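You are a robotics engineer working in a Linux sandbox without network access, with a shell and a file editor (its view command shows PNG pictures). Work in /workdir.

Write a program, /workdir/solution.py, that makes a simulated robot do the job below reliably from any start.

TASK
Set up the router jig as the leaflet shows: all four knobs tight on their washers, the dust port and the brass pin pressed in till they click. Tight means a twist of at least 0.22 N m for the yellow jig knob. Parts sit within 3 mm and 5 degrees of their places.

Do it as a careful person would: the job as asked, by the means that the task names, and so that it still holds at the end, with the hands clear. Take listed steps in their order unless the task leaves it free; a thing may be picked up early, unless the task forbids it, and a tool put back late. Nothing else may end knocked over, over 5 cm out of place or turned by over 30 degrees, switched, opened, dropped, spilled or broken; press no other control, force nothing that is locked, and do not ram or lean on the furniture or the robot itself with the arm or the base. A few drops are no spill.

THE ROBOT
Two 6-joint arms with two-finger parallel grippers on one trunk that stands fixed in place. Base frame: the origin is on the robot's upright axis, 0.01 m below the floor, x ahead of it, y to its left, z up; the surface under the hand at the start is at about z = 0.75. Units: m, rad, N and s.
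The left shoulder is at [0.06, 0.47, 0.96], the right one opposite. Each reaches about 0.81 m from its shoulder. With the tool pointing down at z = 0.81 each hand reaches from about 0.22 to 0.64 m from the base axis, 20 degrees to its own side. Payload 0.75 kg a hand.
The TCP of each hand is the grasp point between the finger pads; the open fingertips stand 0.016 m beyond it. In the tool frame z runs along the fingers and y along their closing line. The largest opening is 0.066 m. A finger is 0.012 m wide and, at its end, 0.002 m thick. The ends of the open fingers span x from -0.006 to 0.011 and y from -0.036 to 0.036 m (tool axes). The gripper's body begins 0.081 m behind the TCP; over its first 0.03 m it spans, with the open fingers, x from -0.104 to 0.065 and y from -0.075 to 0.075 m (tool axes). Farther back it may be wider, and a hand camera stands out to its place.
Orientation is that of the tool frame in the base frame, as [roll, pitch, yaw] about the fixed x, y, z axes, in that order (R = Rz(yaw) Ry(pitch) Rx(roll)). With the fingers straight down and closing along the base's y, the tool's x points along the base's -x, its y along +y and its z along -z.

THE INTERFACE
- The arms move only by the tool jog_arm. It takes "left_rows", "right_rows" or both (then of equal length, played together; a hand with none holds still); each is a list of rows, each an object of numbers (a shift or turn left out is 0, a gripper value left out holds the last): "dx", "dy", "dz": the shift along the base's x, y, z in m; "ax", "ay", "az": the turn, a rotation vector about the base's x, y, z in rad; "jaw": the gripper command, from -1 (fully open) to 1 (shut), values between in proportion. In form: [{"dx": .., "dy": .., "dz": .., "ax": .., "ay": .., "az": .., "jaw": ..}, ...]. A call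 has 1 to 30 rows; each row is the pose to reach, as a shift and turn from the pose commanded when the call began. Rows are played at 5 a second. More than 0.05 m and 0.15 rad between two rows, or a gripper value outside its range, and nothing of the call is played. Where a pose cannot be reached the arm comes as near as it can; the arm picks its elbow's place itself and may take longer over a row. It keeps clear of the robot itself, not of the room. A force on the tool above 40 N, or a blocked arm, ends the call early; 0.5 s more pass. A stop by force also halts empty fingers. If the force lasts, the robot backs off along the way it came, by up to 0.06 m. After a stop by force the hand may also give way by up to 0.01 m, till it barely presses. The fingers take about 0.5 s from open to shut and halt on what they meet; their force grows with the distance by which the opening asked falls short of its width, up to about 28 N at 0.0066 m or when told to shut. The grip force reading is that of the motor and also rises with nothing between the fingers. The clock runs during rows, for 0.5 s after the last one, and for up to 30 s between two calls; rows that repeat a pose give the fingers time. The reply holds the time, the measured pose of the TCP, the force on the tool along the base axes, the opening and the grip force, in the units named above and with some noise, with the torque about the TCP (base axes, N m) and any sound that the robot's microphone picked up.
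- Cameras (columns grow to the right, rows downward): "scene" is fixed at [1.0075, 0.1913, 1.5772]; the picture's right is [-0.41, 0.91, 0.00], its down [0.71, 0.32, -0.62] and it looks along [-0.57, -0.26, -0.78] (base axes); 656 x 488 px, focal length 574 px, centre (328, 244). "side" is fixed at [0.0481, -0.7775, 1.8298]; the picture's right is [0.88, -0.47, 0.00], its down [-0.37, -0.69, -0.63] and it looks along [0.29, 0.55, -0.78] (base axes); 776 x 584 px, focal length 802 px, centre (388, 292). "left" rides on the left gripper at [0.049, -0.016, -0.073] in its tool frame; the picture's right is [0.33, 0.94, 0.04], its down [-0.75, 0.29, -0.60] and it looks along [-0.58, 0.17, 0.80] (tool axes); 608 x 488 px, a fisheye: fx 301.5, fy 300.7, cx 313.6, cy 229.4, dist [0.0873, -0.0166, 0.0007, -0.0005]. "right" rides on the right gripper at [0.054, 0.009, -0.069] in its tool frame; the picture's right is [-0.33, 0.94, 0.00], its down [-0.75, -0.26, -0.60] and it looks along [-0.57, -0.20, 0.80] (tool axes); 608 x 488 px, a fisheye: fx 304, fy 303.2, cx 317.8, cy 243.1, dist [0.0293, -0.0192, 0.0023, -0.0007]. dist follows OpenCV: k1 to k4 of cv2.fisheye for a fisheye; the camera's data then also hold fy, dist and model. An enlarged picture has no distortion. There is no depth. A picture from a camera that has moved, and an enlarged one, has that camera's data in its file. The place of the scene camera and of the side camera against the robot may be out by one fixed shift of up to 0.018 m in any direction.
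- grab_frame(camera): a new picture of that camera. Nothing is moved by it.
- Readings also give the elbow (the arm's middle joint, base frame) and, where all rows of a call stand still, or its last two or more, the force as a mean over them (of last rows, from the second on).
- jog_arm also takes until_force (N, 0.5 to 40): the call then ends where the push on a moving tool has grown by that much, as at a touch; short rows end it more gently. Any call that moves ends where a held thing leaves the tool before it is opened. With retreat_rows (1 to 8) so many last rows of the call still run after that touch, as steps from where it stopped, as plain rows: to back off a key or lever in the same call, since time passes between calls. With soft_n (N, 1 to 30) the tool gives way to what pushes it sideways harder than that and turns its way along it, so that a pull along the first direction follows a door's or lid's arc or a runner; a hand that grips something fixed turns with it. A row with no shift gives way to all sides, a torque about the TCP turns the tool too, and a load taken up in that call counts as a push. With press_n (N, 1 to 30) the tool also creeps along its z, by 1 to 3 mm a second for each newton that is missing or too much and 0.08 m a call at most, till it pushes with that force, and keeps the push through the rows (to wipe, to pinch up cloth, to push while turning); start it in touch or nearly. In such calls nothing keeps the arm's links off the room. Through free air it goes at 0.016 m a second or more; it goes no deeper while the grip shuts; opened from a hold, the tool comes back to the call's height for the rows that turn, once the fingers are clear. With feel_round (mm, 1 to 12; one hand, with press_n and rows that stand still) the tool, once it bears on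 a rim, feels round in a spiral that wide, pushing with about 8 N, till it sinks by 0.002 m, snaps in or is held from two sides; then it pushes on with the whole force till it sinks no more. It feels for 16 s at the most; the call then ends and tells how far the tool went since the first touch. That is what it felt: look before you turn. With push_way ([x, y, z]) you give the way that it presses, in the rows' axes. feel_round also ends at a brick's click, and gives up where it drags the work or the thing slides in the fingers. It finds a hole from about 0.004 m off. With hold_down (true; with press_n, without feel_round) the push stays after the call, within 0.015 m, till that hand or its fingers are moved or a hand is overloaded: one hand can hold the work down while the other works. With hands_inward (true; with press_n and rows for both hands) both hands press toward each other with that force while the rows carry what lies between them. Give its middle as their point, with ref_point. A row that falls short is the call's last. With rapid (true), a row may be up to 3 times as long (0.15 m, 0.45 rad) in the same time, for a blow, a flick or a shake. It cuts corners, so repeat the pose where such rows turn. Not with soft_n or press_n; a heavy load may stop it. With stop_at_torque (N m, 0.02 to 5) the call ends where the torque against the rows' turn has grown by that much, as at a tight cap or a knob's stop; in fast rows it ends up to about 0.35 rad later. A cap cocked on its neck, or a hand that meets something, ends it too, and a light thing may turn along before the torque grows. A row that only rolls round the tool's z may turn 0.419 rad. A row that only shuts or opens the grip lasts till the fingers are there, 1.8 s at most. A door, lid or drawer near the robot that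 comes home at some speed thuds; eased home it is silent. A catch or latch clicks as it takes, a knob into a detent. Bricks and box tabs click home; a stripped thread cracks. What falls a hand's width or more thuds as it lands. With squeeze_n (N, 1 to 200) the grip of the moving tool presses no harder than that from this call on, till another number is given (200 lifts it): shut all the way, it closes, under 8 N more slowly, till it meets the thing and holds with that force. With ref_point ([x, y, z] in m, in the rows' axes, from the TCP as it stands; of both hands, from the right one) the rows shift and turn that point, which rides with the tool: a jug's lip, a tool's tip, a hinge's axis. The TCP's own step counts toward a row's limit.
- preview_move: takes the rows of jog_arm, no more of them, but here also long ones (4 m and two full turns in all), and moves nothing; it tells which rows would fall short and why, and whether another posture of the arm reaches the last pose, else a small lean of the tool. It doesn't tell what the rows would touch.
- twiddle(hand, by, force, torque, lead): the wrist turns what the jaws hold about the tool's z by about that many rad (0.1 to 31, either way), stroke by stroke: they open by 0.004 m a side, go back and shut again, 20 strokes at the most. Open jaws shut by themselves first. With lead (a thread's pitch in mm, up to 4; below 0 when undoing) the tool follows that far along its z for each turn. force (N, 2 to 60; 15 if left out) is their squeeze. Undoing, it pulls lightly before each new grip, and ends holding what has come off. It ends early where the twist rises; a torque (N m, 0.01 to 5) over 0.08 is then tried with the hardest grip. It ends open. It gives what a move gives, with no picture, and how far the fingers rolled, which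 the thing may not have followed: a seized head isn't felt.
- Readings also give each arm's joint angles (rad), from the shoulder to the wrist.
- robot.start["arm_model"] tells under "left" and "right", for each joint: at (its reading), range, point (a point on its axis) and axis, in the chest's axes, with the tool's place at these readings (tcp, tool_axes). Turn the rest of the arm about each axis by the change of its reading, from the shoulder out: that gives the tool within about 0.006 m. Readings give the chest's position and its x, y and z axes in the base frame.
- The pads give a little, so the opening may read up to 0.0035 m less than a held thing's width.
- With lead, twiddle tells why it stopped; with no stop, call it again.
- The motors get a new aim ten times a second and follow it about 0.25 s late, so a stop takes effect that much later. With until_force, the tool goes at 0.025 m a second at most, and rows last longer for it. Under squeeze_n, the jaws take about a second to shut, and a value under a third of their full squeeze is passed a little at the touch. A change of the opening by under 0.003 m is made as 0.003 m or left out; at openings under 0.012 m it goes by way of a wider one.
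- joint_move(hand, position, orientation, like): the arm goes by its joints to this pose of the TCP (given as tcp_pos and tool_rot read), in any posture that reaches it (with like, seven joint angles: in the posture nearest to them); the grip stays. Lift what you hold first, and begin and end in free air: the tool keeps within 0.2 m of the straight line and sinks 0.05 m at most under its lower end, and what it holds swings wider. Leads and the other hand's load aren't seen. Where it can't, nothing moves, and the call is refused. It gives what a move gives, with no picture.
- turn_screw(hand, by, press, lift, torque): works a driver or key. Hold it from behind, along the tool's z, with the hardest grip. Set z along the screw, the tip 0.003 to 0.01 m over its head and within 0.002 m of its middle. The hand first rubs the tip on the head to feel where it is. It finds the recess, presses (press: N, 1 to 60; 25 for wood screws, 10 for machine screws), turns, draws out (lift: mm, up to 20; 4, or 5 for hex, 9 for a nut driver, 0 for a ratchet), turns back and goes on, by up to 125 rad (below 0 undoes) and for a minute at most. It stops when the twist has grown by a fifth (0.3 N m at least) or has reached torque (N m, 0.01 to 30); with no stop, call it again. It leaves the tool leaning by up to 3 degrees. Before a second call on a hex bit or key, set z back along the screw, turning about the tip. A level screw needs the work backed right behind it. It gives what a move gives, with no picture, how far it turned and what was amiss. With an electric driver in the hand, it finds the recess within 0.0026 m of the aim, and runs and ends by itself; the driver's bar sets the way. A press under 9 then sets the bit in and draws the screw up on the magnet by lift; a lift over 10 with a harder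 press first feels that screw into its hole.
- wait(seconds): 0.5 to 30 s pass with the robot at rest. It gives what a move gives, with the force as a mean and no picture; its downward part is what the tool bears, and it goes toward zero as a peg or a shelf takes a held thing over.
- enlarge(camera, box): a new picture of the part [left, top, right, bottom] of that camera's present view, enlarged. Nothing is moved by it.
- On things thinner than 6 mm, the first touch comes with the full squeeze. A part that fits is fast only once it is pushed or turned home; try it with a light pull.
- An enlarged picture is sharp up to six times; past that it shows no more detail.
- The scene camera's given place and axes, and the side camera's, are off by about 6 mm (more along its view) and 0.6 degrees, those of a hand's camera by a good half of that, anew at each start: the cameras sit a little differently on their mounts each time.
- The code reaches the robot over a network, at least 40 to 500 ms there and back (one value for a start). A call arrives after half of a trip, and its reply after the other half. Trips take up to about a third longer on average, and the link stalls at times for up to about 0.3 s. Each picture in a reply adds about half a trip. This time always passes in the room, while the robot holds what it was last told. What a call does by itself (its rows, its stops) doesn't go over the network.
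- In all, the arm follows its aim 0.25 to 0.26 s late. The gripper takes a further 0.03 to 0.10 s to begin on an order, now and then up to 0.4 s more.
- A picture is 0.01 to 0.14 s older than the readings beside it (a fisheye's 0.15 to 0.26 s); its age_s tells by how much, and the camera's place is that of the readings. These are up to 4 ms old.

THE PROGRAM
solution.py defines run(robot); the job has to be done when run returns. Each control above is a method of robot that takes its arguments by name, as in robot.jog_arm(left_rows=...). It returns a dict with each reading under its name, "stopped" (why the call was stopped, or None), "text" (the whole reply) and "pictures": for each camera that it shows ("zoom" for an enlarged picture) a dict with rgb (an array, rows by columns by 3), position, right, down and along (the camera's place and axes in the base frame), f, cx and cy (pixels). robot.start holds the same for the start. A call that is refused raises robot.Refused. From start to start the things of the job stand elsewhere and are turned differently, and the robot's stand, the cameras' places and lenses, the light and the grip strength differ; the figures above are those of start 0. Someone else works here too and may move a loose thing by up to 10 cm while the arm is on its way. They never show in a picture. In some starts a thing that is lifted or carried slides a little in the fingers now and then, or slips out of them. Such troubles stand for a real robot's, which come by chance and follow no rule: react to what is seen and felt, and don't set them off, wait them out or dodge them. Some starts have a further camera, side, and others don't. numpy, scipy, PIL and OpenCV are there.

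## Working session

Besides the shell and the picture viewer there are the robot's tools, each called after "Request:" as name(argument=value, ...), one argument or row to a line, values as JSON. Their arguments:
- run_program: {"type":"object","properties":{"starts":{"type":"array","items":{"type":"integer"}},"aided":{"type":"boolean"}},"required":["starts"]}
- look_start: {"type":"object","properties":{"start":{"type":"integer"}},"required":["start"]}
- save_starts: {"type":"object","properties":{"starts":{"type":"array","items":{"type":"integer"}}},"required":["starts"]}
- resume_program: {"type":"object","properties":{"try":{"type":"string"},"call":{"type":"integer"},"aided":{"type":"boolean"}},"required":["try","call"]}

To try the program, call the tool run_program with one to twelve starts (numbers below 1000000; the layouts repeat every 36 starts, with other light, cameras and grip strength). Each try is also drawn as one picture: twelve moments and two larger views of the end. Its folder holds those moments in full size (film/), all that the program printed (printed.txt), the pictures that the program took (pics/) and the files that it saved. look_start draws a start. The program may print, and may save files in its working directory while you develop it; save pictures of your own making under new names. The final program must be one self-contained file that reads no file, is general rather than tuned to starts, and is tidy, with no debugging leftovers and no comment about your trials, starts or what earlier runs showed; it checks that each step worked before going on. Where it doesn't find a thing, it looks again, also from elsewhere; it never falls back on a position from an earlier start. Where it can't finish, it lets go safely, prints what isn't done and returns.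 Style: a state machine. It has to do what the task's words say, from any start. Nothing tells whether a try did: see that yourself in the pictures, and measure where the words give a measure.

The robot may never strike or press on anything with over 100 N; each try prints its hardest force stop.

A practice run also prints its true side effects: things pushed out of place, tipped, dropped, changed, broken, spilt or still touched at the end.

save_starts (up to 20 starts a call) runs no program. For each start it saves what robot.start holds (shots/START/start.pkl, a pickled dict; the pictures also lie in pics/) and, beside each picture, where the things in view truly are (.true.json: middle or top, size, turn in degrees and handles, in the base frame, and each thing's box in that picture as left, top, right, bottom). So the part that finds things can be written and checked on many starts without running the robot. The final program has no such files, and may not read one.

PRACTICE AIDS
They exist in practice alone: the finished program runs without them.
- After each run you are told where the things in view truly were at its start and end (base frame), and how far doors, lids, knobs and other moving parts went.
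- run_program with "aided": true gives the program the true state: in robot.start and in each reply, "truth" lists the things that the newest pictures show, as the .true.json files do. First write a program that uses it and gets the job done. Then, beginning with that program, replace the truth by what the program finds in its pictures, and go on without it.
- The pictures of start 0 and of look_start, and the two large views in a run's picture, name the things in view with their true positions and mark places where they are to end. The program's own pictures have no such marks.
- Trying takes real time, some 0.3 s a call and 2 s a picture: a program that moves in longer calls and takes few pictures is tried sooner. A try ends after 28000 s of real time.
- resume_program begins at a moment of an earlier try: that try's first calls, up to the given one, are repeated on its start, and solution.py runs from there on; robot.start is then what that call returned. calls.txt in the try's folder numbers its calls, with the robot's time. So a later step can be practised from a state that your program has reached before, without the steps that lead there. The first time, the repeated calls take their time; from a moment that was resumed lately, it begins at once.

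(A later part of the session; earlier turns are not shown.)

```bash
cd /workdir && cat src/d_vision.py src/d_w_find.py src/e_kin.py
```

```text
# ---------------------------------------------------------------- fitting shapes to pictures

class View:
    """A picture without distortion and the pose of its camera."""

    def __init__(self, picture, T, cover=None):
        self.rgb = picture["rgb"]
        self.f, self.centre = picture["f"], np.array([picture["cx"], picture["cy"]]) - 0.5
        self.T = T
        self.cover = cover or Solids()
        self.tone = self.rgb.astype(np.float32)
        self.smoothed = {}

    @property
    def eye(self):
        return self.T[:3, 3]

    def smooth(self, sigma):
        if sigma not in self.smoothed:
            self.smoothed[sigma] = cv2.GaussianBlur(self.tone, (0, 0), sigma)
        return self.smoothed[sigma]

    def project(self, points):
        c = (points - self.eye) @ self.T[:3, :3]
        return c[..., :2] / np.maximum(c[..., 2:], 1e-4) * self.f + self.centre

    def rays(self, pixels):
        xy = (np.asarray(pixels, float) - self.centre) / self.f
        return unit(np.concatenate([xy, np.ones_like(xy[..., :1])], -1) @ self.T[:3, :3].T)

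    def inside(self, points, border=4):
        u = self.project(points)
        return ((u > border) & (u < np.array(self.rgb.shape[1::-1]) - 1 - border)).all(-1)

    def sees(self, points):
        return self.inside(points) & ~self.cover.hide(self.eye, points)

    def colours(self, points):
        return sample(self.rgb, self.project(points)[None])[0].astype(float)

    def normals(self, points, directions):
        along = unit(self.project(points + directions * 1e-4) - self.project(points))
        return np.c_[-along[:, 1], along[:, 0]]

    def slopes(self, points, normals, origin):
        """How the points move along their normals (pixels) with a step of their body."""
        c = (points - self.eye) @ self.T[:3, :3]
        g = np.c_[normals, -(normals * c[:, :2]).sum(1) / c[:, 2]] * (self.f / c[:, 2:])
        g = g @ self.T[:3, :3].T
        return np.c_[g, np.cross(points - origin, g)]


def sample(image, pixels):
    pixels = pixels.astype(np.float32)
    return cv2.remap(image, pixels[..., 0], pixels[..., 1], cv2.INTER_LINEAR, borderMode=cv2.BORDER_REPLICATE)


def contrast_across(view, pixels, normals, reach, sigma):
    """The contrast across each edge point for offsets from -reach to reach along its normal."""
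    offsets = np.arange(-reach - 1, reach + 2)
    lines = pixels[:, None] + normals[:, None] * offsets[:, None]
    sideways = (np.c_[normals[:, 1], -normals[:, 0]] * 1.5 * sigma)[:, None]
    left, middle, right = (sample(view.smooth(sigma), lines + k * sideways) for k in (-1, 0, 1))
    mean = (left + middle + right) / 3
    across = np.linalg.norm(mean[:, 2:] - mean[:, :-2], axis=2) / 2
    along = np.linalg.norm(left - right, axis=2)[:, 1:-1] / (3 * sigma)
    return np.maximum(across - 0.7 * along, 0) * sigma, mean[:, 1:-1].mean(2) + 40


def edges_near(view, pixels, normals, reach, sigma, count=4):
    """The offsets and the strengths (0 to 1) of the clearest edges along each normal."""
    c, brightness = contrast_across(view, pixels, normals, reach + 1, sigma)
    before, here, after = c[:, :-2], c[:, 1:-1], c[:, 2:]
    peaks = np.where((here >= before) & (here > after) & (here > 0.8), here / brightness[:, 1:-1], 0)
    k = np.argsort(-peaks, axis=1)[:, :count]
    before, here, after, peaks = (np.take_along_axis(v, k, 1) for v in (before, here, after, peaks))
    offsets = k - reach + np.clip(0.5 * (before - after) / (before - 2 * here + after - 1e-9), -0.5, 0.5)
    return offsets, peaks ** 2 / (peaks ** 2 + 0.025 ** 2)


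@dataclass
class Fit:
    T: np.ndarray
    support: float = 0.0
    points: int = 0
    information: np.ndarray = field(default_factory=lambda: np.zeros((6, 6)))


def doubt(shift, turn):
    """The information matrix of a pose that is known within these spreads."""
    return np.diag(1 / np.r_[np.broadcast_to(shift, 3), np.broadcast_to(turn, 3)] ** 2)


def visible_outline(shape, T, view, spacing, hiding=None):
    points, directions, weights = shape.outline(T, view, spacing)
    cover = view.cover + hiding if hiding else view.cover
    keep = ~cover.hide(view.eye, apply(T, points))
    return points[keep], directions[keep], weights[keep]


def refine(shape, T, views, prior, reach=12, hiding=None, anchor=None):
    """The pose near T at which the shape's edges lie best on the edges in the views."""
    anchor = T if anchor is None else anchor
    fit = Fit(T)
    stages = [r for r in (32, 20, 12, 7, 4, 3) if r <= reach]
    for reach in stages:
        sigma = 2.0 if reach > 12 else 1.0
        found = []
        for view in views:
            points, directions, weights = visible_outline(shape, T, view, 4 if reach < 7 else 6, hiding)
            if len(points) >= 5:
                world = apply(T, points)
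                pixels, normals = view.project(world), view.normals(world, directions @ T[:3, :3].T)
                found.append((view, points, weights, pixels, normals, *edges_near(view, pixels, normals, reach, sigma)))
        if not found:
            return Fit(T)
        for width in reach * np.array([0.7, 0.55, 0.45, 0.35, 0.3]):
            H, g, agreeing, total = np.zeros((6, 6)), np.zeros(6), 0.0, 0.0
            for view, points, weights, pixels, normals, offsets, strengths in found:
                world = apply(T, points)
                misses = offsets - ((view.project(world) - pixels) * normals).sum(1)[:, None]
                votes = strengths * np.exp(-0.5 * (misses / width) ** 2)
                rows, best = np.arange(len(points)), votes.argmax(1)
                w = votes[rows, best] * weights * min(1.0, 60 / len(points)) / width ** 2
                J = view.slopes(world, normals, T[:3, 3])
                H += J.T @ (J * w[:, None])
                g += J.T @ (w * misses[rows, best])
                agreeing += ((strengths * np.exp(-0.5 * (misses / 1.5) ** 2)).max(1) * weights).sum()
                total += weights.sum()
            T = moved(T, np.linalg.solve(H + prior, g + prior @ step_between(T, anchor)))
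        fit = Fit(T, float(agreeing / total), int(total), H)
    return fit


def best_shifts(shape, T, view, radius, hiding=None, count=3):
    """Poses like T, shifted across the line of sight by up to radius to where the edges match best."""
    points, directions, weights = visible_outline(shape, T, view, 7, hiding)
    if len(points) < 5:
        return []
    world = apply(T, points)
    pixels, normals = view.project(world), view.normals(world, directions @ T[:3, :3].T)
    middle = world.mean(0)
    sight = unit(middle - view.eye)
    axes = np.array([unit(np.cross(sight, view.T[:3, 1]))])
    axes = np.r_[axes, np.cross(sight, axes)]
    slopes = view.slopes(world, normals, middle)[:, :3] @ axes.T
    per_metre = np.median(np.linalg.norm(slopes, axis=1))
    ticks = np.linspace(-radius, radius, int(np.clip(radius * per_metre / 2.5, 3, 30)) * 2 + 1)
    grid = np.stack(np.meshgrid(ticks, ticks), -1).reshape(-1, 2)
    width = max(2.0, (ticks[1] - ticks[0]) * per_metre * 0.7)
    shrink = 2 ** int(np.log2(width / 1.2))
    field_ = oriented_edges(view, shrink)
    angles = np.round(np.arctan2(normals[:, 1], normals[:, 0]) / np.pi * len(field_)).astype(int) % len(field_)
    spots = np.round((view.project(world[None] + (grid @ axes)[:, None]) + 0.5) / shrink - 0.5).astype(int)
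    spots = np.clip(spots, 0, np.array(field_.shape[:0:-1]) - 1)
    scores = (field_[angles, spots[..., 1], spots[..., 0]] @ weights).reshape(len(ticks), -1).astype(np.float32)
    peaks = np.where(scores >= cv2.dilate(scores, np.ones((5, 5))), scores, 0).ravel()
    return [(peaks[k] / weights.sum(), shifted(T, grid[k] @ axes)) for k in np.argsort(-peaks)[:count] if peaks[k] > 0]


def oriented_edges(view, shrink, faint=0.04, ways=12):
    """For each direction of an edge's normal, how clearly such an edge runs near each pixel."""
    if ("edges", shrink) not in view.smoothed:
        image = cv2.resize(view.smooth(1.0), None, fx=1 / shrink, fy=1 / shrink, interpolation=cv2.INTER_AREA)
        image = np.log(image + 40)
        gx, gy = (cv2.Sobel(image, cv2.CV_32F, *d) / 8 for d in ((1, 0), (0, 1)))
        xx, yy, xy = (gx * gx).sum(2), (gy * gy).sum(2), (gx * gy).sum(2)
        power, way = np.hypot(xx - yy, 2 * xy), np.arctan2(2 * xy, xx - yy) / 2
        strength = power / (power + faint ** 2)
        view.smoothed["edges", shrink] = np.array([
            cv2.GaussianBlur(strength * np.cos(way - k * np.pi / ways).astype(np.float32) ** 16, (0, 0), 0.8)
            for k in range(ways)])
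    return view.smoothed["edges", shrink]


def locate(shape, guesses, view, prior, radius, hiding=None, tries=3):
    """The best fit of the shape within radius of any of the guessed poses."""
    starts = [s for T in guesses for s in best_shifts(shape, T, view, radius, hiding)]
    starts.sort(key=lambda s: -s[0])
    fits = [refine(shape, T, [view], prior, 20, hiding) for _, T in starts[:tries]]
    return best_of(fits + [Fit(guesses[0])])


def best_of(fits):
    return max(fits, key=lambda fit: fit.support)


def match(shape, guesses, view, prior, radius, hiding):
    """The fit at the first guess, or, where that is a poor one, the best fit near any guess."""
    fit = refine(shape, guesses[0], [view], prior, 20, hiding)
    return fit if fit.support > 0.72 else best_of([fit, locate(shape, guesses, view, prior, radius, hiding, tries=4)])


# ---------------------------------------------------------------- finding things in pictures

def likeness(kind, rgb):
    """How well each colour suits this kind of thing, from 0 to 1."""
    red, green, blue = np.moveaxis(np.log(np.asarray(rgb, np.float32) + 10), -1, 0)
    features = np.stack([red - green, green - blue, (red + green + blue) / 3], -1)
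    low, high = np.array([*kind.tint[:2], np.log(np.add(kind.tint[2], 10))], np.float32).T
    excess = np.maximum(np.maximum(low - features, features - high), 0) / np.float32([0.06, 0.09, 0.2])
    return np.exp(-0.5 * (excess ** 2).sum(-1))


def tint_match(kind, shape, T, view, hiding):
    points = apply(T, shape.inner)
    points = points[view.sees(points) & ~hiding.hide(view.eye, points)]
    return float(likeness(kind, view.colours(points)).mean()) if len(points) else 0.0


def overhead(view, centre, half, cell):
    """The view redrawn as a plan of the level of the centre, and the mask of what it shows."""
    ticks = np.arange(-round(half / cell), round(half / cell) + 1) * cell
    x, y = np.meshgrid(ticks, -ticks)
    points = centre + np.stack([x, y, 0 * x], -1)
    blur = max(0.5, round(0.8 * cell * view.f / norm(centre - view.eye)) / 2)
    cx, cy = (view.eye - points[0, 0])[:2] * [1, -1] / cell + 0.5
    picture = dict(rgb=sample(view.smooth(blur), view.project(points)), f=(view.eye - centre)[2] / cell, cx=cx, cy=cy)
    return View(picture, pose(view.eye, spin(EX, np.pi))), view.sees(points.reshape(-1, 3)).reshape(x.shape)


def candidates(kind, shape, view, centre, half, lies, count, known=()):
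    """The likeliest poses of a thing within half of the centre and clear of the known bodies, with their scores."""
    radius = norm(np.ptp(shape.corners, axis=0)[:2]) / 2
    cell = max(1.5 * MM, radius / 30)
    plan, shown = overhead(view, centre + EZ * np.ptp(shape.inner[:, 2]) * 0.7, half + radius + 0.04, cell)
    edges = oriented_edges(plan, 1, faint=0.07) * cv2.erode(shown.astype(np.uint8), np.ones((3, 3)))
    tint = likeness(kind, plan.rgb) * shown
    for cloud in known:
        cv2.fillConvexPoly(tint, cv2.convexHull(plan.project(cloud).clip(-2e4, 2e4).astype(np.int32)), 0)
    reach = round(half / cell)

    def gather(layers, pixels, weights):
        spots = np.clip(np.rint(pixels).astype(int), reach, len(shown) - reach - 1)
        return sum(layer[v - reach:v + reach + 1, u - reach:u + reach + 1] * np.float32(weight)
                   for layer, (u, v), weight in zip(layers, spots, weights / weights.sum()))

    poses, scores = [], []
    for lie in lies:
        sides = kind.sides if abs(lie[2, 2]) > 0.99 else 1
        yaws = np.linspace(0, 2 * np.pi / sides, int(2 * np.pi / sides * radius / (3.5 * cell)) + 1, endpoint=False)
        size = np.ptp(shape.corners @ lie.T, axis=0)[:2]
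        for yaw, T in zip(yaws, lying(shape, spin(EZ, yaws) @ lie, centre)):
            points, directions, weights = shape.outline(T, plan, 2.5)
            world, inner = apply(T, points), apply(T, shape.inner[::len(shape.inner) // 20 + 1])
            pixels, normals = plan.project(world), plan.normals(world, directions @ T[:3, :3].T)
            ways = np.rint(np.arctan2(normals[:, 1], normals[:, 0]) / np.pi * len(edges)).astype(int) % len(edges)
            x, y = (((world - centre) @ spin(EZ, yaw))[:, :2] / size).T
            quarters = np.rint(np.arctan2(y, x) / np.pi * 2) % 4
            outlined = [gather([edges[k] for k in ways[quarters == q]], pixels[quarters == q], weights[quarters == q])
                        for q in np.unique(quarters)]
            filled = gather([tint] * len(inner), plan.project(inner), np.ones(len(inner)))
            poses.append(T)
            scores.append((np.min(outlined, axis=0) + np.mean(outlined, axis=0)) / 2 * filled ** 2)
    best, which = np.max(scores, axis=0), np.argmax(scores, axis=0)
    apart = 2 * round(0.7 * radius / cell) + 1
    peaks = np.where(best >= cv2.dilate(best, np.ones((apart, apart))), best, 0)
    rows, columns = np.unravel_index(np.argsort(-peaks, axis=None)[:count], peaks.shape)
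    return [(peaks[v, u], shifted(poses[which[v, u]], np.array([u - reach, reach - v, 0]) * cell))
            for v, u in zip(rows, columns) if peaks[v, u] > 0]


def find_base(views, centre, scale):
    """The base's pose by the view that shows it best, and how well it shows."""
    shape, fits = shape_of(BASE, scale), []
    found = [(*c, view) for view in views for c in candidates(BASE, shape, view, centre, 0.3, BASE.lies, 2)]
    for _, T, view in sorted(found, key=lambda c: -c[0])[:4]:
        for guess in (T, T @ flat((0, 0, 0), np.pi)):
            fit = locate(shape, [guess], view, doubt(0.02, 0.1), 0.02, tries=2)
            fits.append(refine(shape, fit.T, [view], doubt(0.02, 0.1), 12))
    return max(fits, key=lambda fit: fit.support * min(fit.points / 150, 1), default=Fit(np.eye(4)))


def find_board(views, base, scale, hiding):
    """The pose of the board that the base stands on."""
    shape, cell, half = shape_of(BOARD, scale), 0.008, 0.8
    centre = base[:3, 3] - EZ * BASE_HEIGHT * shape.unit
    plans = [overhead(view, centre, half, cell) for view in views]
    votes = sum((likeness(BOARD, plan.rgb) - 0.5) * shown for plan, shown in plans)
    votes = (votes / np.maximum(sum(shown for _, shown in plans), 1)).astype(np.float32)
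    x, y = np.meshgrid(*[np.arange(-64, 65) * cell] * 2)
    size, middle, guesses = shape.corners.max(0), len(votes) // 2, []
    for yaw in np.arange(0, 180, 2) * DEG:
        along, across = x * np.cos(yaw) - y * np.sin(yaw), x * np.sin(yaw) + y * np.cos(yaw)
        outside = np.maximum(np.abs(along) - size[0], np.abs(across) - size[1])
        scores = cv2.filter2D(votes, -1, (-np.sign(outside) * (np.abs(outside) < 0.04)).astype(np.float32))
        near = scores[middle - 35:middle + 36, middle - 35:middle + 36]
        v, u = np.unravel_index(near.argmax(), near.shape)
        guesses.append((near.max(), flat(centre + np.array([u - 35, 35 - v, 0]) * cell, yaw)))
    T = max(guesses, key=lambda guess: guess[0])[1]
    prior = doubt([0.02, 0.02, 0.2 * MM], [0.0005, 0.0005, 0.05])
    fits = [refine(shape, T @ flat((0, 0, 0), turn), views, prior, 12, hiding) for turn in (0, np.pi)]
    return max(fits, key=lambda fit: fit.support)



# ---------------------------------------------------------------- arm kinematics

UPPER, CRANK, FOREARM, WRIST = 0.3, 0.05955, 0.3, 0.1997
LOWEST = np.array([-2.0, -1.6, 0.45, -2.6, 0.3, -2.9])
HIGHEST = np.array([2.0, 1.12, 2.9, 2.6, 2.08, 2.9])
ENCODER = 2 * np.pi / 4096
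DOWN = np.diag([-1.0, 1.0, -1.0])


class Chain:
    """Kinematics of one arm, for single poses or stacks of them; the left arm mirrors the right one."""

    def __init__(self, shoulder):
        self.shoulder = np.array(shoulder, float)
        self.side = 1.0 if shoulder[1] < 0 else -1.0

    def frames(self, q):
        """The joints' points and axes, and the pose of the tool."""
        s, q = self.side, np.moveaxis(q, -1, 0)
        turn = spin(EZ, s * q[0])
        elbow = self.shoulder + turn @ spin(EY, q[1]) @ np.array([CRANK, 0, UPPER])
        fore = turn @ spin(EY, q[1] + q[2] - np.pi / 2) @ spin(EX, s * q[3])
        wrist = elbow + fore[..., 0] * FOREARM
        hand = fore @ spin(EY, q[4]) @ spin(EX, s * q[5])
        points = [self.shoulder, self.shoulder, elbow, wrist, wrist, wrist]
        axes = [s * EZ, turn[..., 1], turn[..., 1], s * fore[..., 0], fore[..., 1], s * hand[..., 0]]
        return points, axes, pose(wrist + hand[..., 0] * WRIST, hand @ spin(EY, np.pi / 2))

    def tool(self, q):
        return self.frames(q)[2]

    def jacobian(self, q, point):
        points, axes, _ = self.frames(q)
        return np.r_[np.cross(axes, point - np.array(points)).T, np.transpose(axes)]

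    def joints(self, T):
        """The joint angles for a tool pose, with the elbow up; NaN where it is out of reach."""
        s, link, crank = self.side, np.hypot(UPPER, CRANK), np.arctan2(CRANK, UPPER)
        x, y, z = np.moveaxis(T[..., :3, 3] - T[..., :3, 2] * WRIST - self.shoulder, -1, 0)
        bend = (x * x + y * y + z * z - link ** 2 - FOREARM ** 2) / (2 * link * FOREARM)
        bend = np.arccos(np.where(np.abs(bend) <= 1, bend, np.nan))
        yaw = np.arctan2(y, x)
        pitch = np.arctan2(np.hypot(x, y), z) - np.arctan2(FOREARM * np.sin(bend), link + FOREARM * np.cos(bend))
        M = spin(EY, np.pi / 2 - pitch - bend) @ spin(EZ, -yaw) @ T[..., :3, :3] @ spin(EY, -np.pi / 2)
        roll, twist = np.arctan2(M[..., 1, 0], -M[..., 2, 0]), np.arctan2(M[..., 0, 1], M[..., 0, 2])
        nod = np.arccos(np.clip(M[..., 0, 0], -1, 1))
        return np.stack([s * yaw, pitch - crank, bend + crank, s * roll, nod, s * twist], -1)
```

```bash
cd /workdir && cat src/f_arm.py src/g_room.py src/h_site.py
```

```text
# ---------------------------------------------------------------- one arm

class Setback(Exception):
    """A step that did not come out as planned."""


def camera_pose(picture):
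    u, _, vt = np.linalg.svd(np.c_[picture["right"], picture["down"], picture["along"]])
    return pose(picture["position"], u @ vt)


class Arm:
    """Moves an arm to true poses, allowing for its joints' offsets and friction."""

    def __init__(self, robot, name):
        self.robot, self.name = robot, name
        start = robot.start
        self.chain = Chain(np.add(start["chest position"], start["arm_model"][name]["point"][1]))
        self.lens = start["pictures"][name]
        self.note(start)
        self.rated_mount = inv(self.chain.tool(self.reading)) @ camera_pose(self.lens)
        self.errors = np.zeros(12)
        self.aim, self.ways = None, np.zeros(6)
        self.opening = WIDEST

    def note(self, reply):
        self.reply = reply
        self.reading = np.delete(reply[self.name + "_joint angles"], 2)
        self.width = reply[self.name + "_grip_width"]

    @property
    def offsets(self):
        return self.errors[:6]

    @property
    def mount(self):
        return moved(self.rated_mount, self.errors[6:])

    @property
    def tool(self):
        return self.chain.tool(self.reading + self.offsets)

    def joints(self, T):
        """The joint readings at which the tool truly is at T."""
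        return self.chain.joints(T) - self.offsets

    def reaches(self, T, margin=0.0):
        q = self.joints(T)
        return ((q > LOWEST + margin) & (q < HIGHEST - margin)).all(-1)

    # ------------------------------------------------------------ moving

    def lag(self, q, ways):
        """How far the aim has to lead each joint when it turns these ways."""
        lever = norm((self.chain.tool(q)[:3, 3] - self.chain.shoulder)[:2])
        rising = np.array([2.5, 1 - 15 * lever, 2, 2.5, 3, 4]) * MM
        falling = np.array([-2.5, -10 - 65 * lever, -11.5, -2.5, -5.5, -2]) * MM
        return (rising + falling) / 2 + ways * (rising - falling) / 2

    def resume(self):
        """Gives the arm a known aim again, where it stands."""
        self.aim, self.ways = self.reading + self.lag(self.reading, 0), np.zeros(6)
        T = self.chain.tool(self.aim)
        angles = Rotation.from_matrix(T[:3, :3]).as_euler("xyz")
        try:
            self.note(self.robot.joint_move(hand=self.name, position=T[:3, 3].tolist(), orientation=angles.tolist(),
                                            like=np.insert(self.aim, 2, 0).tolist()))
        except self.robot.Refused:
            pass

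    def jog(self, steps, opening=None, **options):
        """Plays steps from the present aim; tells whether all of them were played."""
        rows = [dict(zip(("dx", "dy", "dz", "ax", "ay", "az"), map(float, step))) for step in steps]
        if opening is not None:
            self.opening = float(np.clip(opening, 0, WIDEST))
            rows[0]["jaw"] = 1 - 2 * self.opening / WIDEST
        self.note(self.robot.jog_arm(**{self.name + "_rows": rows}, **options))
        whole = not self.reply["stopped"] and "out of reach" not in self.reply["text"]
        if "press_n" in options or not whole:
            self.aim = None
        return whole

    def play(self, aims, opening=None):
        rows, before = [], self.aim
        for aim in aims:
            step = step_between(self.chain.tool(before), self.chain.tool(aim))
            count = int(max(norm(step[:3]) / 0.044, norm(step[3:]) / 0.135)) + 1
            rows += list(np.linspace(before, aim, count + 1)[1:])
            before = aim
        for batch in np.array_split(np.array(rows), (len(rows) + 21) // 22):
            origin = self.chain.tool(self.aim)
            if not self.jog([step_between(origin, T) for T in self.chain.tool(batch)], opening):
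                raise Setback(f"the {self.name} arm's move ended early: {self.reply['stopped'] or 'out of reach'}")
            self.aim, opening = batch[-1], None

    def follow(self, path, opening=None):
        """Takes the joints through these readings."""
        if self.aim is None:
            self.resume()
        aims, before, ways = [], self.reading, self.ways
        idle = np.abs(np.array(path) - before).max(0) < 0.6 * ENCODER
        surplus = np.clip(self.aim - before - self.lag(before, ways), -0.008, 0.008)
        for q in path:
            now = np.where(idle | (q == before), ways, np.sign(q - before))
            surplus = np.where(now == ways, surplus * np.exp(-np.abs(q - before) / 0.3), 0)
            aims.append(np.where(idle, self.aim, q + self.lag(q, now) + surplus))
            before, ways = q, now
        self.play(aims + aims[-1:], opening)
        self.ways = ways

    def glide(self, goal, stride=0.012, opening=None):
        """Moves the tool along a straight line."""
        step = step_between(self.tool, goal)
        count = int(max(norm(step[:3]) / stride, norm(step[3:]) / 0.1)) + 1
        path = self.joints(np.array([moved(self.tool, step * k / count) for k in range(1, count + 1)]))
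        if not ((path > LOWEST - 0.1) & (path < HIGHEST + 0.09)).all():
            raise Setback(f"the {self.name} arm can't follow a straight line there")
        self.follow(path, opening)

    def trim(self, goal, point, tolerance=0.5 * MM, tries=3):
        """Brings a point of the tool to its goal, across the vertical by the wrist, which is finest."""
        for _ in range(tries):
            here = apply(self.tool, point)
            miss = np.r_[apply(goal, point) - here, step_between(self.tool, goal)[3:]]
            if norm(miss[:2]) < tolerance and abs(miss[2]) < 2 * tolerance and norm(miss[3:]) < 25 * tolerance:
                return
            J = self.chain.jacobian(self.reading + self.offsets, here)
            change = self.joints(goal) - self.reading
            if np.isnan(change).any():
                return
            change[:3] *= np.abs(change[:3]) > 1.6 * ENCODER
            weights = np.array([1, 1, 0.3, 0.03, 0.03, 0.1])
            change[3:] += np.linalg.lstsq(J[:, 3:] * weights[:, None], (miss - J @ change) * weights, rcond=None)[0]
            self.follow([self.reading + change])

    def haul(self, tools):
        """Drags a load through these poses, leading it by as much as the joints give."""
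        path = self.joints(tools)
        ways, strain = np.sign(path[-1] - self.reading), np.zeros(6)
        for k in range(len(path) + 4):
            q = path[min(k, len(path) - 1)]
            self.play([q + self.lag(q, ways) + strain] * 2)
            strain = np.clip(strain + 0.5 * (q - self.reading), -0.12, 0.12)
            if k >= len(path) - 1 and norm((self.tool - tools[-1])[:3, 3]) < 4 * MM:
                break
        self.relax()

    def relax(self):
        """Stops pushing on whatever the tool touches."""
        if self.aim is None:
            self.resume()
        self.play([self.reading + self.lag(self.reading, 0)])
        self.ways = np.zeros(6)

    def roll(self, angle, pace, **options):
        """Turns the last joint alone, clockwise as seen along the tool; tells whether it went all the way."""
        if self.aim is None:
            self.resume()
        angles = np.linspace(0, angle, int(abs(angle) / pace) + 2)[1:]
        if not self.jog(np.outer(angles, np.r_[0, 0, 0, self.chain.tool(self.aim)[:3, 2]]), **options):
            return False
        self.aim[5] += self.chain.side * angle
        return True

    def grip(self, opening):
        self.jog(np.zeros((2, 6)), opening)

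    # ------------------------------------------------------------ looking

    def pixels(self, points):
        """Where points in the camera's frame fall in its fisheye picture."""
        lens, across = self.lens, lengths(points[..., :2]) + 1e-9
        angle = np.arctan2(across, points[..., 2])
        bent = angle * np.polyval(np.r_[lens["dist"][::-1], 1], np.minimum(angle, 1.3) ** 2)
        return points[..., :2] * (bent / across)[..., None] * [lens["f"], lens["fy"]] + [lens["cx"], lens["cy"]]

    @property
    def field(self):
        """The corners of the part of the picture that is used."""
        return np.array([[self.lens["cx"] - 240, 0], [self.lens["cx"] + 240, self.lens["cy"] + 170]])

    def look(self, points=None, pad=0.0):
        """An undistorted picture of these points and the room within pad of them, or of everything."""
        low, high = self.field
        if points is not None:
            seen = apply(inv(self.tool @ self.mount), points)
            spots, border = self.pixels(seen), 6 + pad / lengths(seen).min() * self.lens["f"]
            middle, half = (spots.max(0) + spots.min(0)) / 2, np.maximum(np.ptp(spots, axis=0) / 2 + border, 40)
            low, high = np.clip(middle - half, low, high - 60), np.clip(middle + half, low + 60, high)
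        reply = self.robot.enlarge(camera=self.name, box=[int(v) for v in (*low, *high)])
        return self.view(reply["pictures"]["zoom"], self.reading, self.width)

    def view(self, picture, reading, width):
        tool = self.chain.tool(reading + self.offsets)
        view = View(picture, tool @ self.mount, finger_shape(width).solids.at(tool, 1.5 * MM))
        view.source = self, picture, reading, width
        return view


class Calibration:
    """Finds the joints' offsets, the cameras' mounts and the jig's size from pictures of the base."""

    def __init__(self, arms):
        self.arms = arms
        self.scale = 0.96
        self.sightings = {arm: [] for arm in arms}
        self.mounts = {}
        self.place = None

    def see_fingers(self, arm, views):
        views = [View(view.source[1], arm.rated_mount) for view in views]
        shape, prior = finger_shape(WIDEST), doubt(3 * MM, 0.004)
        starts = [locate(shape, [np.eye(4)], view, prior, 9 * MM).T for view in views]
        fit = best_of([refine(shape, T, views, prior, 7, anchor=np.eye(4)) for T in starts])
        if fit.support > 0.4:
            self.mounts[arm] = inv(fit.T) @ arm.rated_mount

    def see_base(self, view, guess):
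        shape, prior = shape_of(BASE, self.scale), doubt(0.02, 0.1)
        fit = refine(shape, locate(shape, [guess], view, prior, 0.05).T, [view], prior, 12)
        arm, _, reading, _ = view.source
        self.place = np.r_[guess[:3, 3], heading(guess[:, 0])]
        if fit.support > 0.7:
            seen = inv(view.T) @ fit.T
            self.sightings[arm].append((reading, seen[:3, 3] / self.scale, seen[:3, :3]))

    def solve(self):
        """Sets the arms' errors and the scale, and gives the base's pose."""
        if min(map(len, self.sightings.values())) < 5:
            raise Setback("too few pictures show the base clearly")
        spreads = np.r_[np.full(6, 0.05), np.full(3, 3.5 * MM), np.full(3, 0.006)]
        groups = [[np.array(column) for column in zip(*self.sightings[arm])] for arm in self.arms]

        def misses(x):
            scale, place = x[0], x[1:5]
            out = [[(scale - 0.96) / 0.04]]
            for arm, errors, (readings, positions, rotations) in zip(self.arms, x[5:].reshape(2, -1), groups):
                mount = moved(arm.rated_mount, errors[6:])
                out.append(errors / spreads)
                if arm in self.mounts:
                    tips = [pose(-PAD_CENTRE) @ M for M in (mount, self.mounts[arm])]
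                    out.append(step_between(np.eye(4), tips[0] @ inv(tips[1])) / np.repeat([0.25 * MM, 0.005], 3))
                seen = arm.chain.tool(readings + errors[:6]) @ mount @ pose(positions * scale, rotations)
                turns = seen[:, :3, :3] @ spin(EZ, -place[3])
                turns = (turns - np.swapaxes(turns, 1, 2))[:, [2, 0, 1], [1, 2, 0]] / 2
                out += [(seen[:, :3, 3] - place[:3]).ravel() / (0.5 * MM), turns.ravel() / 0.003]
            return np.concatenate(out)

        x = np.concatenate([[self.scale], self.place] + [arm.errors for arm in self.arms])
        x = least_squares(misses, x, loss="soft_l1", f_scale=2.5, x_scale=0.01, max_nfev=40).x
        x = least_squares(misses, x, loss="cauchy", f_scale=2.5, x_scale=0.01, max_nfev=20).x
        if np.median(np.abs(misses(x))) > 3:
            raise Setback("the pictures of the base don't agree")
        for arm, errors in zip(self.arms, x[5:].reshape(2, -1)):
            arm.errors = errors
        self.scale = float(x[0])
        return flat(x[1:4], x[4])



# ---------------------------------------------------------------- clearance, travel and viewpoints

PLATFORM = lattice((-0.2, 0.19), (-0.62, 0.62), (0.875,))
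SPAN = 0.595


@functools.lru_cache(maxsize=None)
def hand_points(opening_mm):
    """Points on the gripper in groups, each with the room it needs beside and below it."""
    def outlines(levels, count):
        points = []
        for z, side in itertools.product(levels, (1, -1)):
            a, _, b, _ = finger_section(z, opening_mm * MM, side)
            points.append(lattice(np.linspace(a[0], b[0], count), (a[1], b[1]), (z,)))
        return np.concatenate(points) * MM

    body = lattice(np.linspace(-100, 62, 6), np.linspace(-70, 70, 5), (-81,))
    back = np.r_[lattice((-100, 0, 62), (-70, 0, 70), (-111,)), lattice((-50, 50), (-50, 50), (-160, -220))]
    camera = lattice((42, 64), (-28, 0, 28), (-60,))
    return [(outlines((TIP, 12, 6, 0), 3), 2, 0.8), (outlines((-8, -16, -26, -38, -52, -66), 4), 5, 3),
            (np.r_[body, back, camera] * MM, 16, 6)]


class Relief:
    """The height of everything that stands on the table, seen from above."""

    CELL, CORNER, SIZE = 2 * MM, np.array([-0.05, -0.9]), (500, 900)

    def __init__(self, floor, clouds):
        heights = np.full(self.SIZE, floor, np.float32)
        for cloud in sorted(clouds, key=lambda c: c[:, 2].max()):
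            outline = cv2.convexHull(((cloud[:, :2] - self.CORNER) / self.CELL * 8).astype(np.int32)[:, ::-1].copy())
            cv2.fillConvexPoly(heights, outline, float(cloud[:, 2].max()), shift=3)
        self.layers = {0: heights}

    def height(self, points, beside=0):
        """The greatest height within so many millimetres of each point."""
        if beside not in self.layers:
            size = 2 * round(beside * MM / self.CELL) + 1
            self.layers[beside] = cv2.dilate(self.layers[0], cv2.getStructuringElement(cv2.MORPH_ELLIPSE, (size, size)))
        cells = np.clip(np.rint((points[..., :2] - self.CORNER) / self.CELL).astype(int), 0, np.array(self.SIZE) - 1)
        return self.layers[beside][cells[..., 0], cells[..., 1]]

    def room(self, tools, opening, load=None, wider=0):
        """How far a gripper, and its load, could sink from each of these poses."""
        groups = hand_points(round(opening / MM)) + ([] if load is None else [(load, 4, 0)])
        room = np.full(len(tools), np.inf)
        for points, beside, below in groups:
            for part in np.array_split(np.arange(len(tools)), len(tools) // 1000 + 1):
                world = apply(tools[part], points)
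                spare = (world[..., 2] - self.height(world, beside + wider)).min(-1) - below * MM
                room[part] = np.minimum(room[part], spare)
        return room


def raised(arm, T, rise):
    """T higher by rise, and drawn in as far as the arm needs to get there."""
    wrist = T[..., :3, 3] - T[..., :3, 2] * WRIST + EZ * rise - arm.chain.shoulder
    out = wrist * [1, 1, 0]
    excess = np.maximum(1 - np.sqrt(np.maximum(SPAN ** 2 - wrist[..., 2] ** 2, 0.01)) / lengths(out), 0)
    return shifted(T, EZ * rise - out * excess[..., None])


def travel(arm, goal, relief, load=None, opening=None):
    """Takes the tool to the goal over whatever lies between, and no higher than needed."""
    start, widest = arm.tool, max(arm.width, opening or 0)
    routes = []
    for rise in np.arange(0, 0.3, 0.015):
        height = min(start[2, 3], goal[2, 3]) + rise
        ends = [[raised(arm, T, h) for h in np.arange(0.015, height - T[2, 3] + 1e-6, 0.015)] for T in (start, goal)]
        up, down = (arm.joints(np.array([T] + more)) for T, more in zip((start, goal), ends))
        up[0] = arm.reading
        count = int(np.max(np.abs(down[-1] - up[-1]) / [0.02, 0.02, 0.025, 0.06, 0.06, 0.08])) + 2
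        across = np.linspace(up[-1], down[-1], count)
        path = np.r_[up[:-1], across, down[-2::-1]]
        if np.isnan(path).any() or (path[:, 4] > HIGHEST[4] + 0.08).any():
            continue
        tools = arm.chain.tool(across + arm.offsets)
        away = np.minimum(*(lengths(tools[:, :2, 3] - T[:2, 3]) + 0.1 * np.abs(across - q).max(1)
                            for T, q in ((start, up[0]), (goal, down[0]))))
        near = relief.room(tools, widest, load)
        far = relief.room(tools, widest, load, wider=12) - 0.015
        routes.append((min(np.where(away < 0.015, near, far).min(), 0), -rise, np.r_[up[1:-1], across[::3], down[::-1]]))
        if routes[-1][0] == 0:
            break
    if not routes or max(r[0] for r in routes) < -0.012:
        raise Setback(f"no free way for the {arm.name} arm")
    path = max(routes, key=lambda r: r[:2])[2]
    last = np.linspace(path[-2], path[-1], 4)[1:]
    arm.follow(np.r_[path[:-1], last], opening)


def viewpoints(arm, targets, distances, relief, load=None):
    """Free poses from which the hand's camera faces the targets, and the share of them that each shows."""
    centre, mount = targets.mean(0), arm.mount
    outward = heading(centre - arm.chain.shoulder)
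    turn, lean, swing, distance = lattice(np.arange(12) * 30 * DEG, np.array([-15, 0, 15, 30, 42]) * DEG,
                                          np.array([-20, 0, 20]) * DEG, distances).T
    rotations = spin(EZ, outward) @ spin(EX, swing) @ spin(EY, -lean) @ spin(EZ, turn) @ DOWN
    spot = mount[:3, 3] + distance[:, None] * unit([-0.3, 0, 1])
    tools = pose(centre - (rotations @ spot[..., None])[..., 0], rotations)
    tools = tools[arm.reaches(tools, 0.06)]
    tools = tools[relief.room(tools, WIDEST, load, wider=12) > 0.015]
    local = (targets - tools[:, None, :3, 3]) @ tools[:, :3, :3]
    spots = arm.pixels(apply(inv(mount), local))
    shown = ((spots > arm.field[0] + 10) & (spots < arm.field[1] - 10)).all(-1)
    shown &= ~finger_shape(WIDEST).solids.hide(mount[:3, 3], local.reshape(-1, 3)).reshape(shown.shape)
    steepness = unit((tools @ mount)[:, :3, 3] - centre)[:, 2]
    return tools, shown.mean(1) * np.clip((steepness - 0.45) / 0.3, 0, 1)

# ---------------------------------------------------------------- what is known of the table

def backdrop(front, points=np.zeros((0, 3))):
    """A stepped slope that stands for the leaflet and all else behind the front line and these points."""
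    clouds = []
    for y in np.arange(-0.75, 0.75, 0.03):
        foot = np.max(points[:, 0] + 0.02 - 0.3 * np.maximum(np.abs(points[:, 1] - y) - 0.05, 0),
                      initial=front[0, 3] + 0.045 + (front[1, 3] - y) * front[1, 0])
        for z in (0.02, 0.05, 0.09, 0.13, 0.18, 0.23, 0.29):
            clouds.append(lattice((foot + 0.5 * (z - 0.02), 1.1), (y - 0.016, y + 0.016), (front[2, 3] + z,)))
    return clouds


class Site:
    """Where the board, the base and the parts are believed to be."""

    def __init__(self, scale, board, base):
        self.scale, self.board, self.base = scale, board, base
        self.unit = scale * MM
        self.seats = seats_in_order()
        self.loose = []
        self.trodden = np.zeros((0, 3))
        self.jigs = {}
        self.tread(BASE, base)

    @property
    def table(self):
        return self.board[2, 3] - BOARD_HEIGHT * self.unit

    def shape(self, kind):
        return shape_of(kind, self.scale)

    def goal(self, seat):
        return self.base @ pose(np.array(seat.spot) * self.unit)

    def middle(self, kind, T):
        corners = self.shape(kind).corners
        return apply(T, (corners.min(0) + corners.max(0)) / 2)

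    def missing(self, kind):
        """How many parts of this kind are neither on the jig nor known to lie anywhere."""
        return sum(s.kind is kind and not s.part for s in self.seats) - sum(p.kind is kind for p in self.loose)

    def tread(self, kind, T):
        """Notes that the room where this thing stands is not part of the backdrop."""
        self.trodden = np.r_[self.trodden, apply(T, self.shape(kind).corners)]

    def set_base(self, T):
        self.base = flat(np.r_[T[:2, 3], self.base[2, 3]], heading(T[:, 0]))

    def jig(self):
        """The shape of the base with the fence and the combs that are on it."""
        mounted = tuple(seat for seat in self.seats if seat.part and seat.kind.sides == 1)
        if mounted not in self.jigs:
            self.jigs[mounted] = base_shape(self.scale)
            for seat in mounted:
                self.jigs[mounted].include(self.shape(seat.kind), seat.spot, 0.5)
        return self.jigs[mounted]

    def bodies(self, without=()):
        """The kind and the pose of everything on the board."""
        bodies = [(part.kind, part.T) for part in self.loose if part not in without]
        if BASE not in without:
            bodies += [(BASE, self.base)]
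        for seat in self.seats:
            if seat.part and seat not in without:
                bodies += [(seat.kind, self.goal(seat) @ flat((0, 0, 0), turn * DEG))
                           for turn in ((0, 30) if seat.kind is KNOB else (0,))]
        return bodies

    def solids(self, without=()):
        return sum((self.shape(kind).solids.at(T, 1.0 * MM) for kind, T in self.bodies(without)), Solids())

    def clouds(self, without=()):
        """The corners of the convex bodies of everything on the board, its holders included."""
        holders = [apply(self.board, cloud) for cloud in self.shape(BOARD).clouds[1:]]
        return holders + [apply(T, cloud) for kind, T in self.bodies(without) for cloud in self.shape(kind).clouds]

    def relief(self, without=(), inset=0.0):
        slab = self.shape(BOARD).clouds[0]
        away = self.board[:3, 1] * np.sign(self.board[0, 1])
        front = flat(self.board[:3, 3] + away * slab[:, 1].max(), heading(away))
        slab = apply(self.board, slab - np.sign(slab) * [inset, inset, 0])
        return Relief(self.table, [slab, PLATFORM] + self.clouds(without) + backdrop(front, self.trodden))

    def grounded(self, kind, T, eye, without=()):
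        """T slid along the line of sight till the part rests on what is under it, and how far it had to sink."""
        points = apply(T, self.shape(kind).points)
        heights = self.relief(without, inset=4 * MM).height(points)
        gaps = points[:, 2] - np.where(heights > points[:, 2] + 7 * MM, self.table, heights)
        sight = unit(self.middle(kind, T) - eye)
        return shifted(T, sight * np.clip(gaps.min(), -7 * MM, 7 * MM) / max(-sight[2], 0.5)), gaps.min()
```

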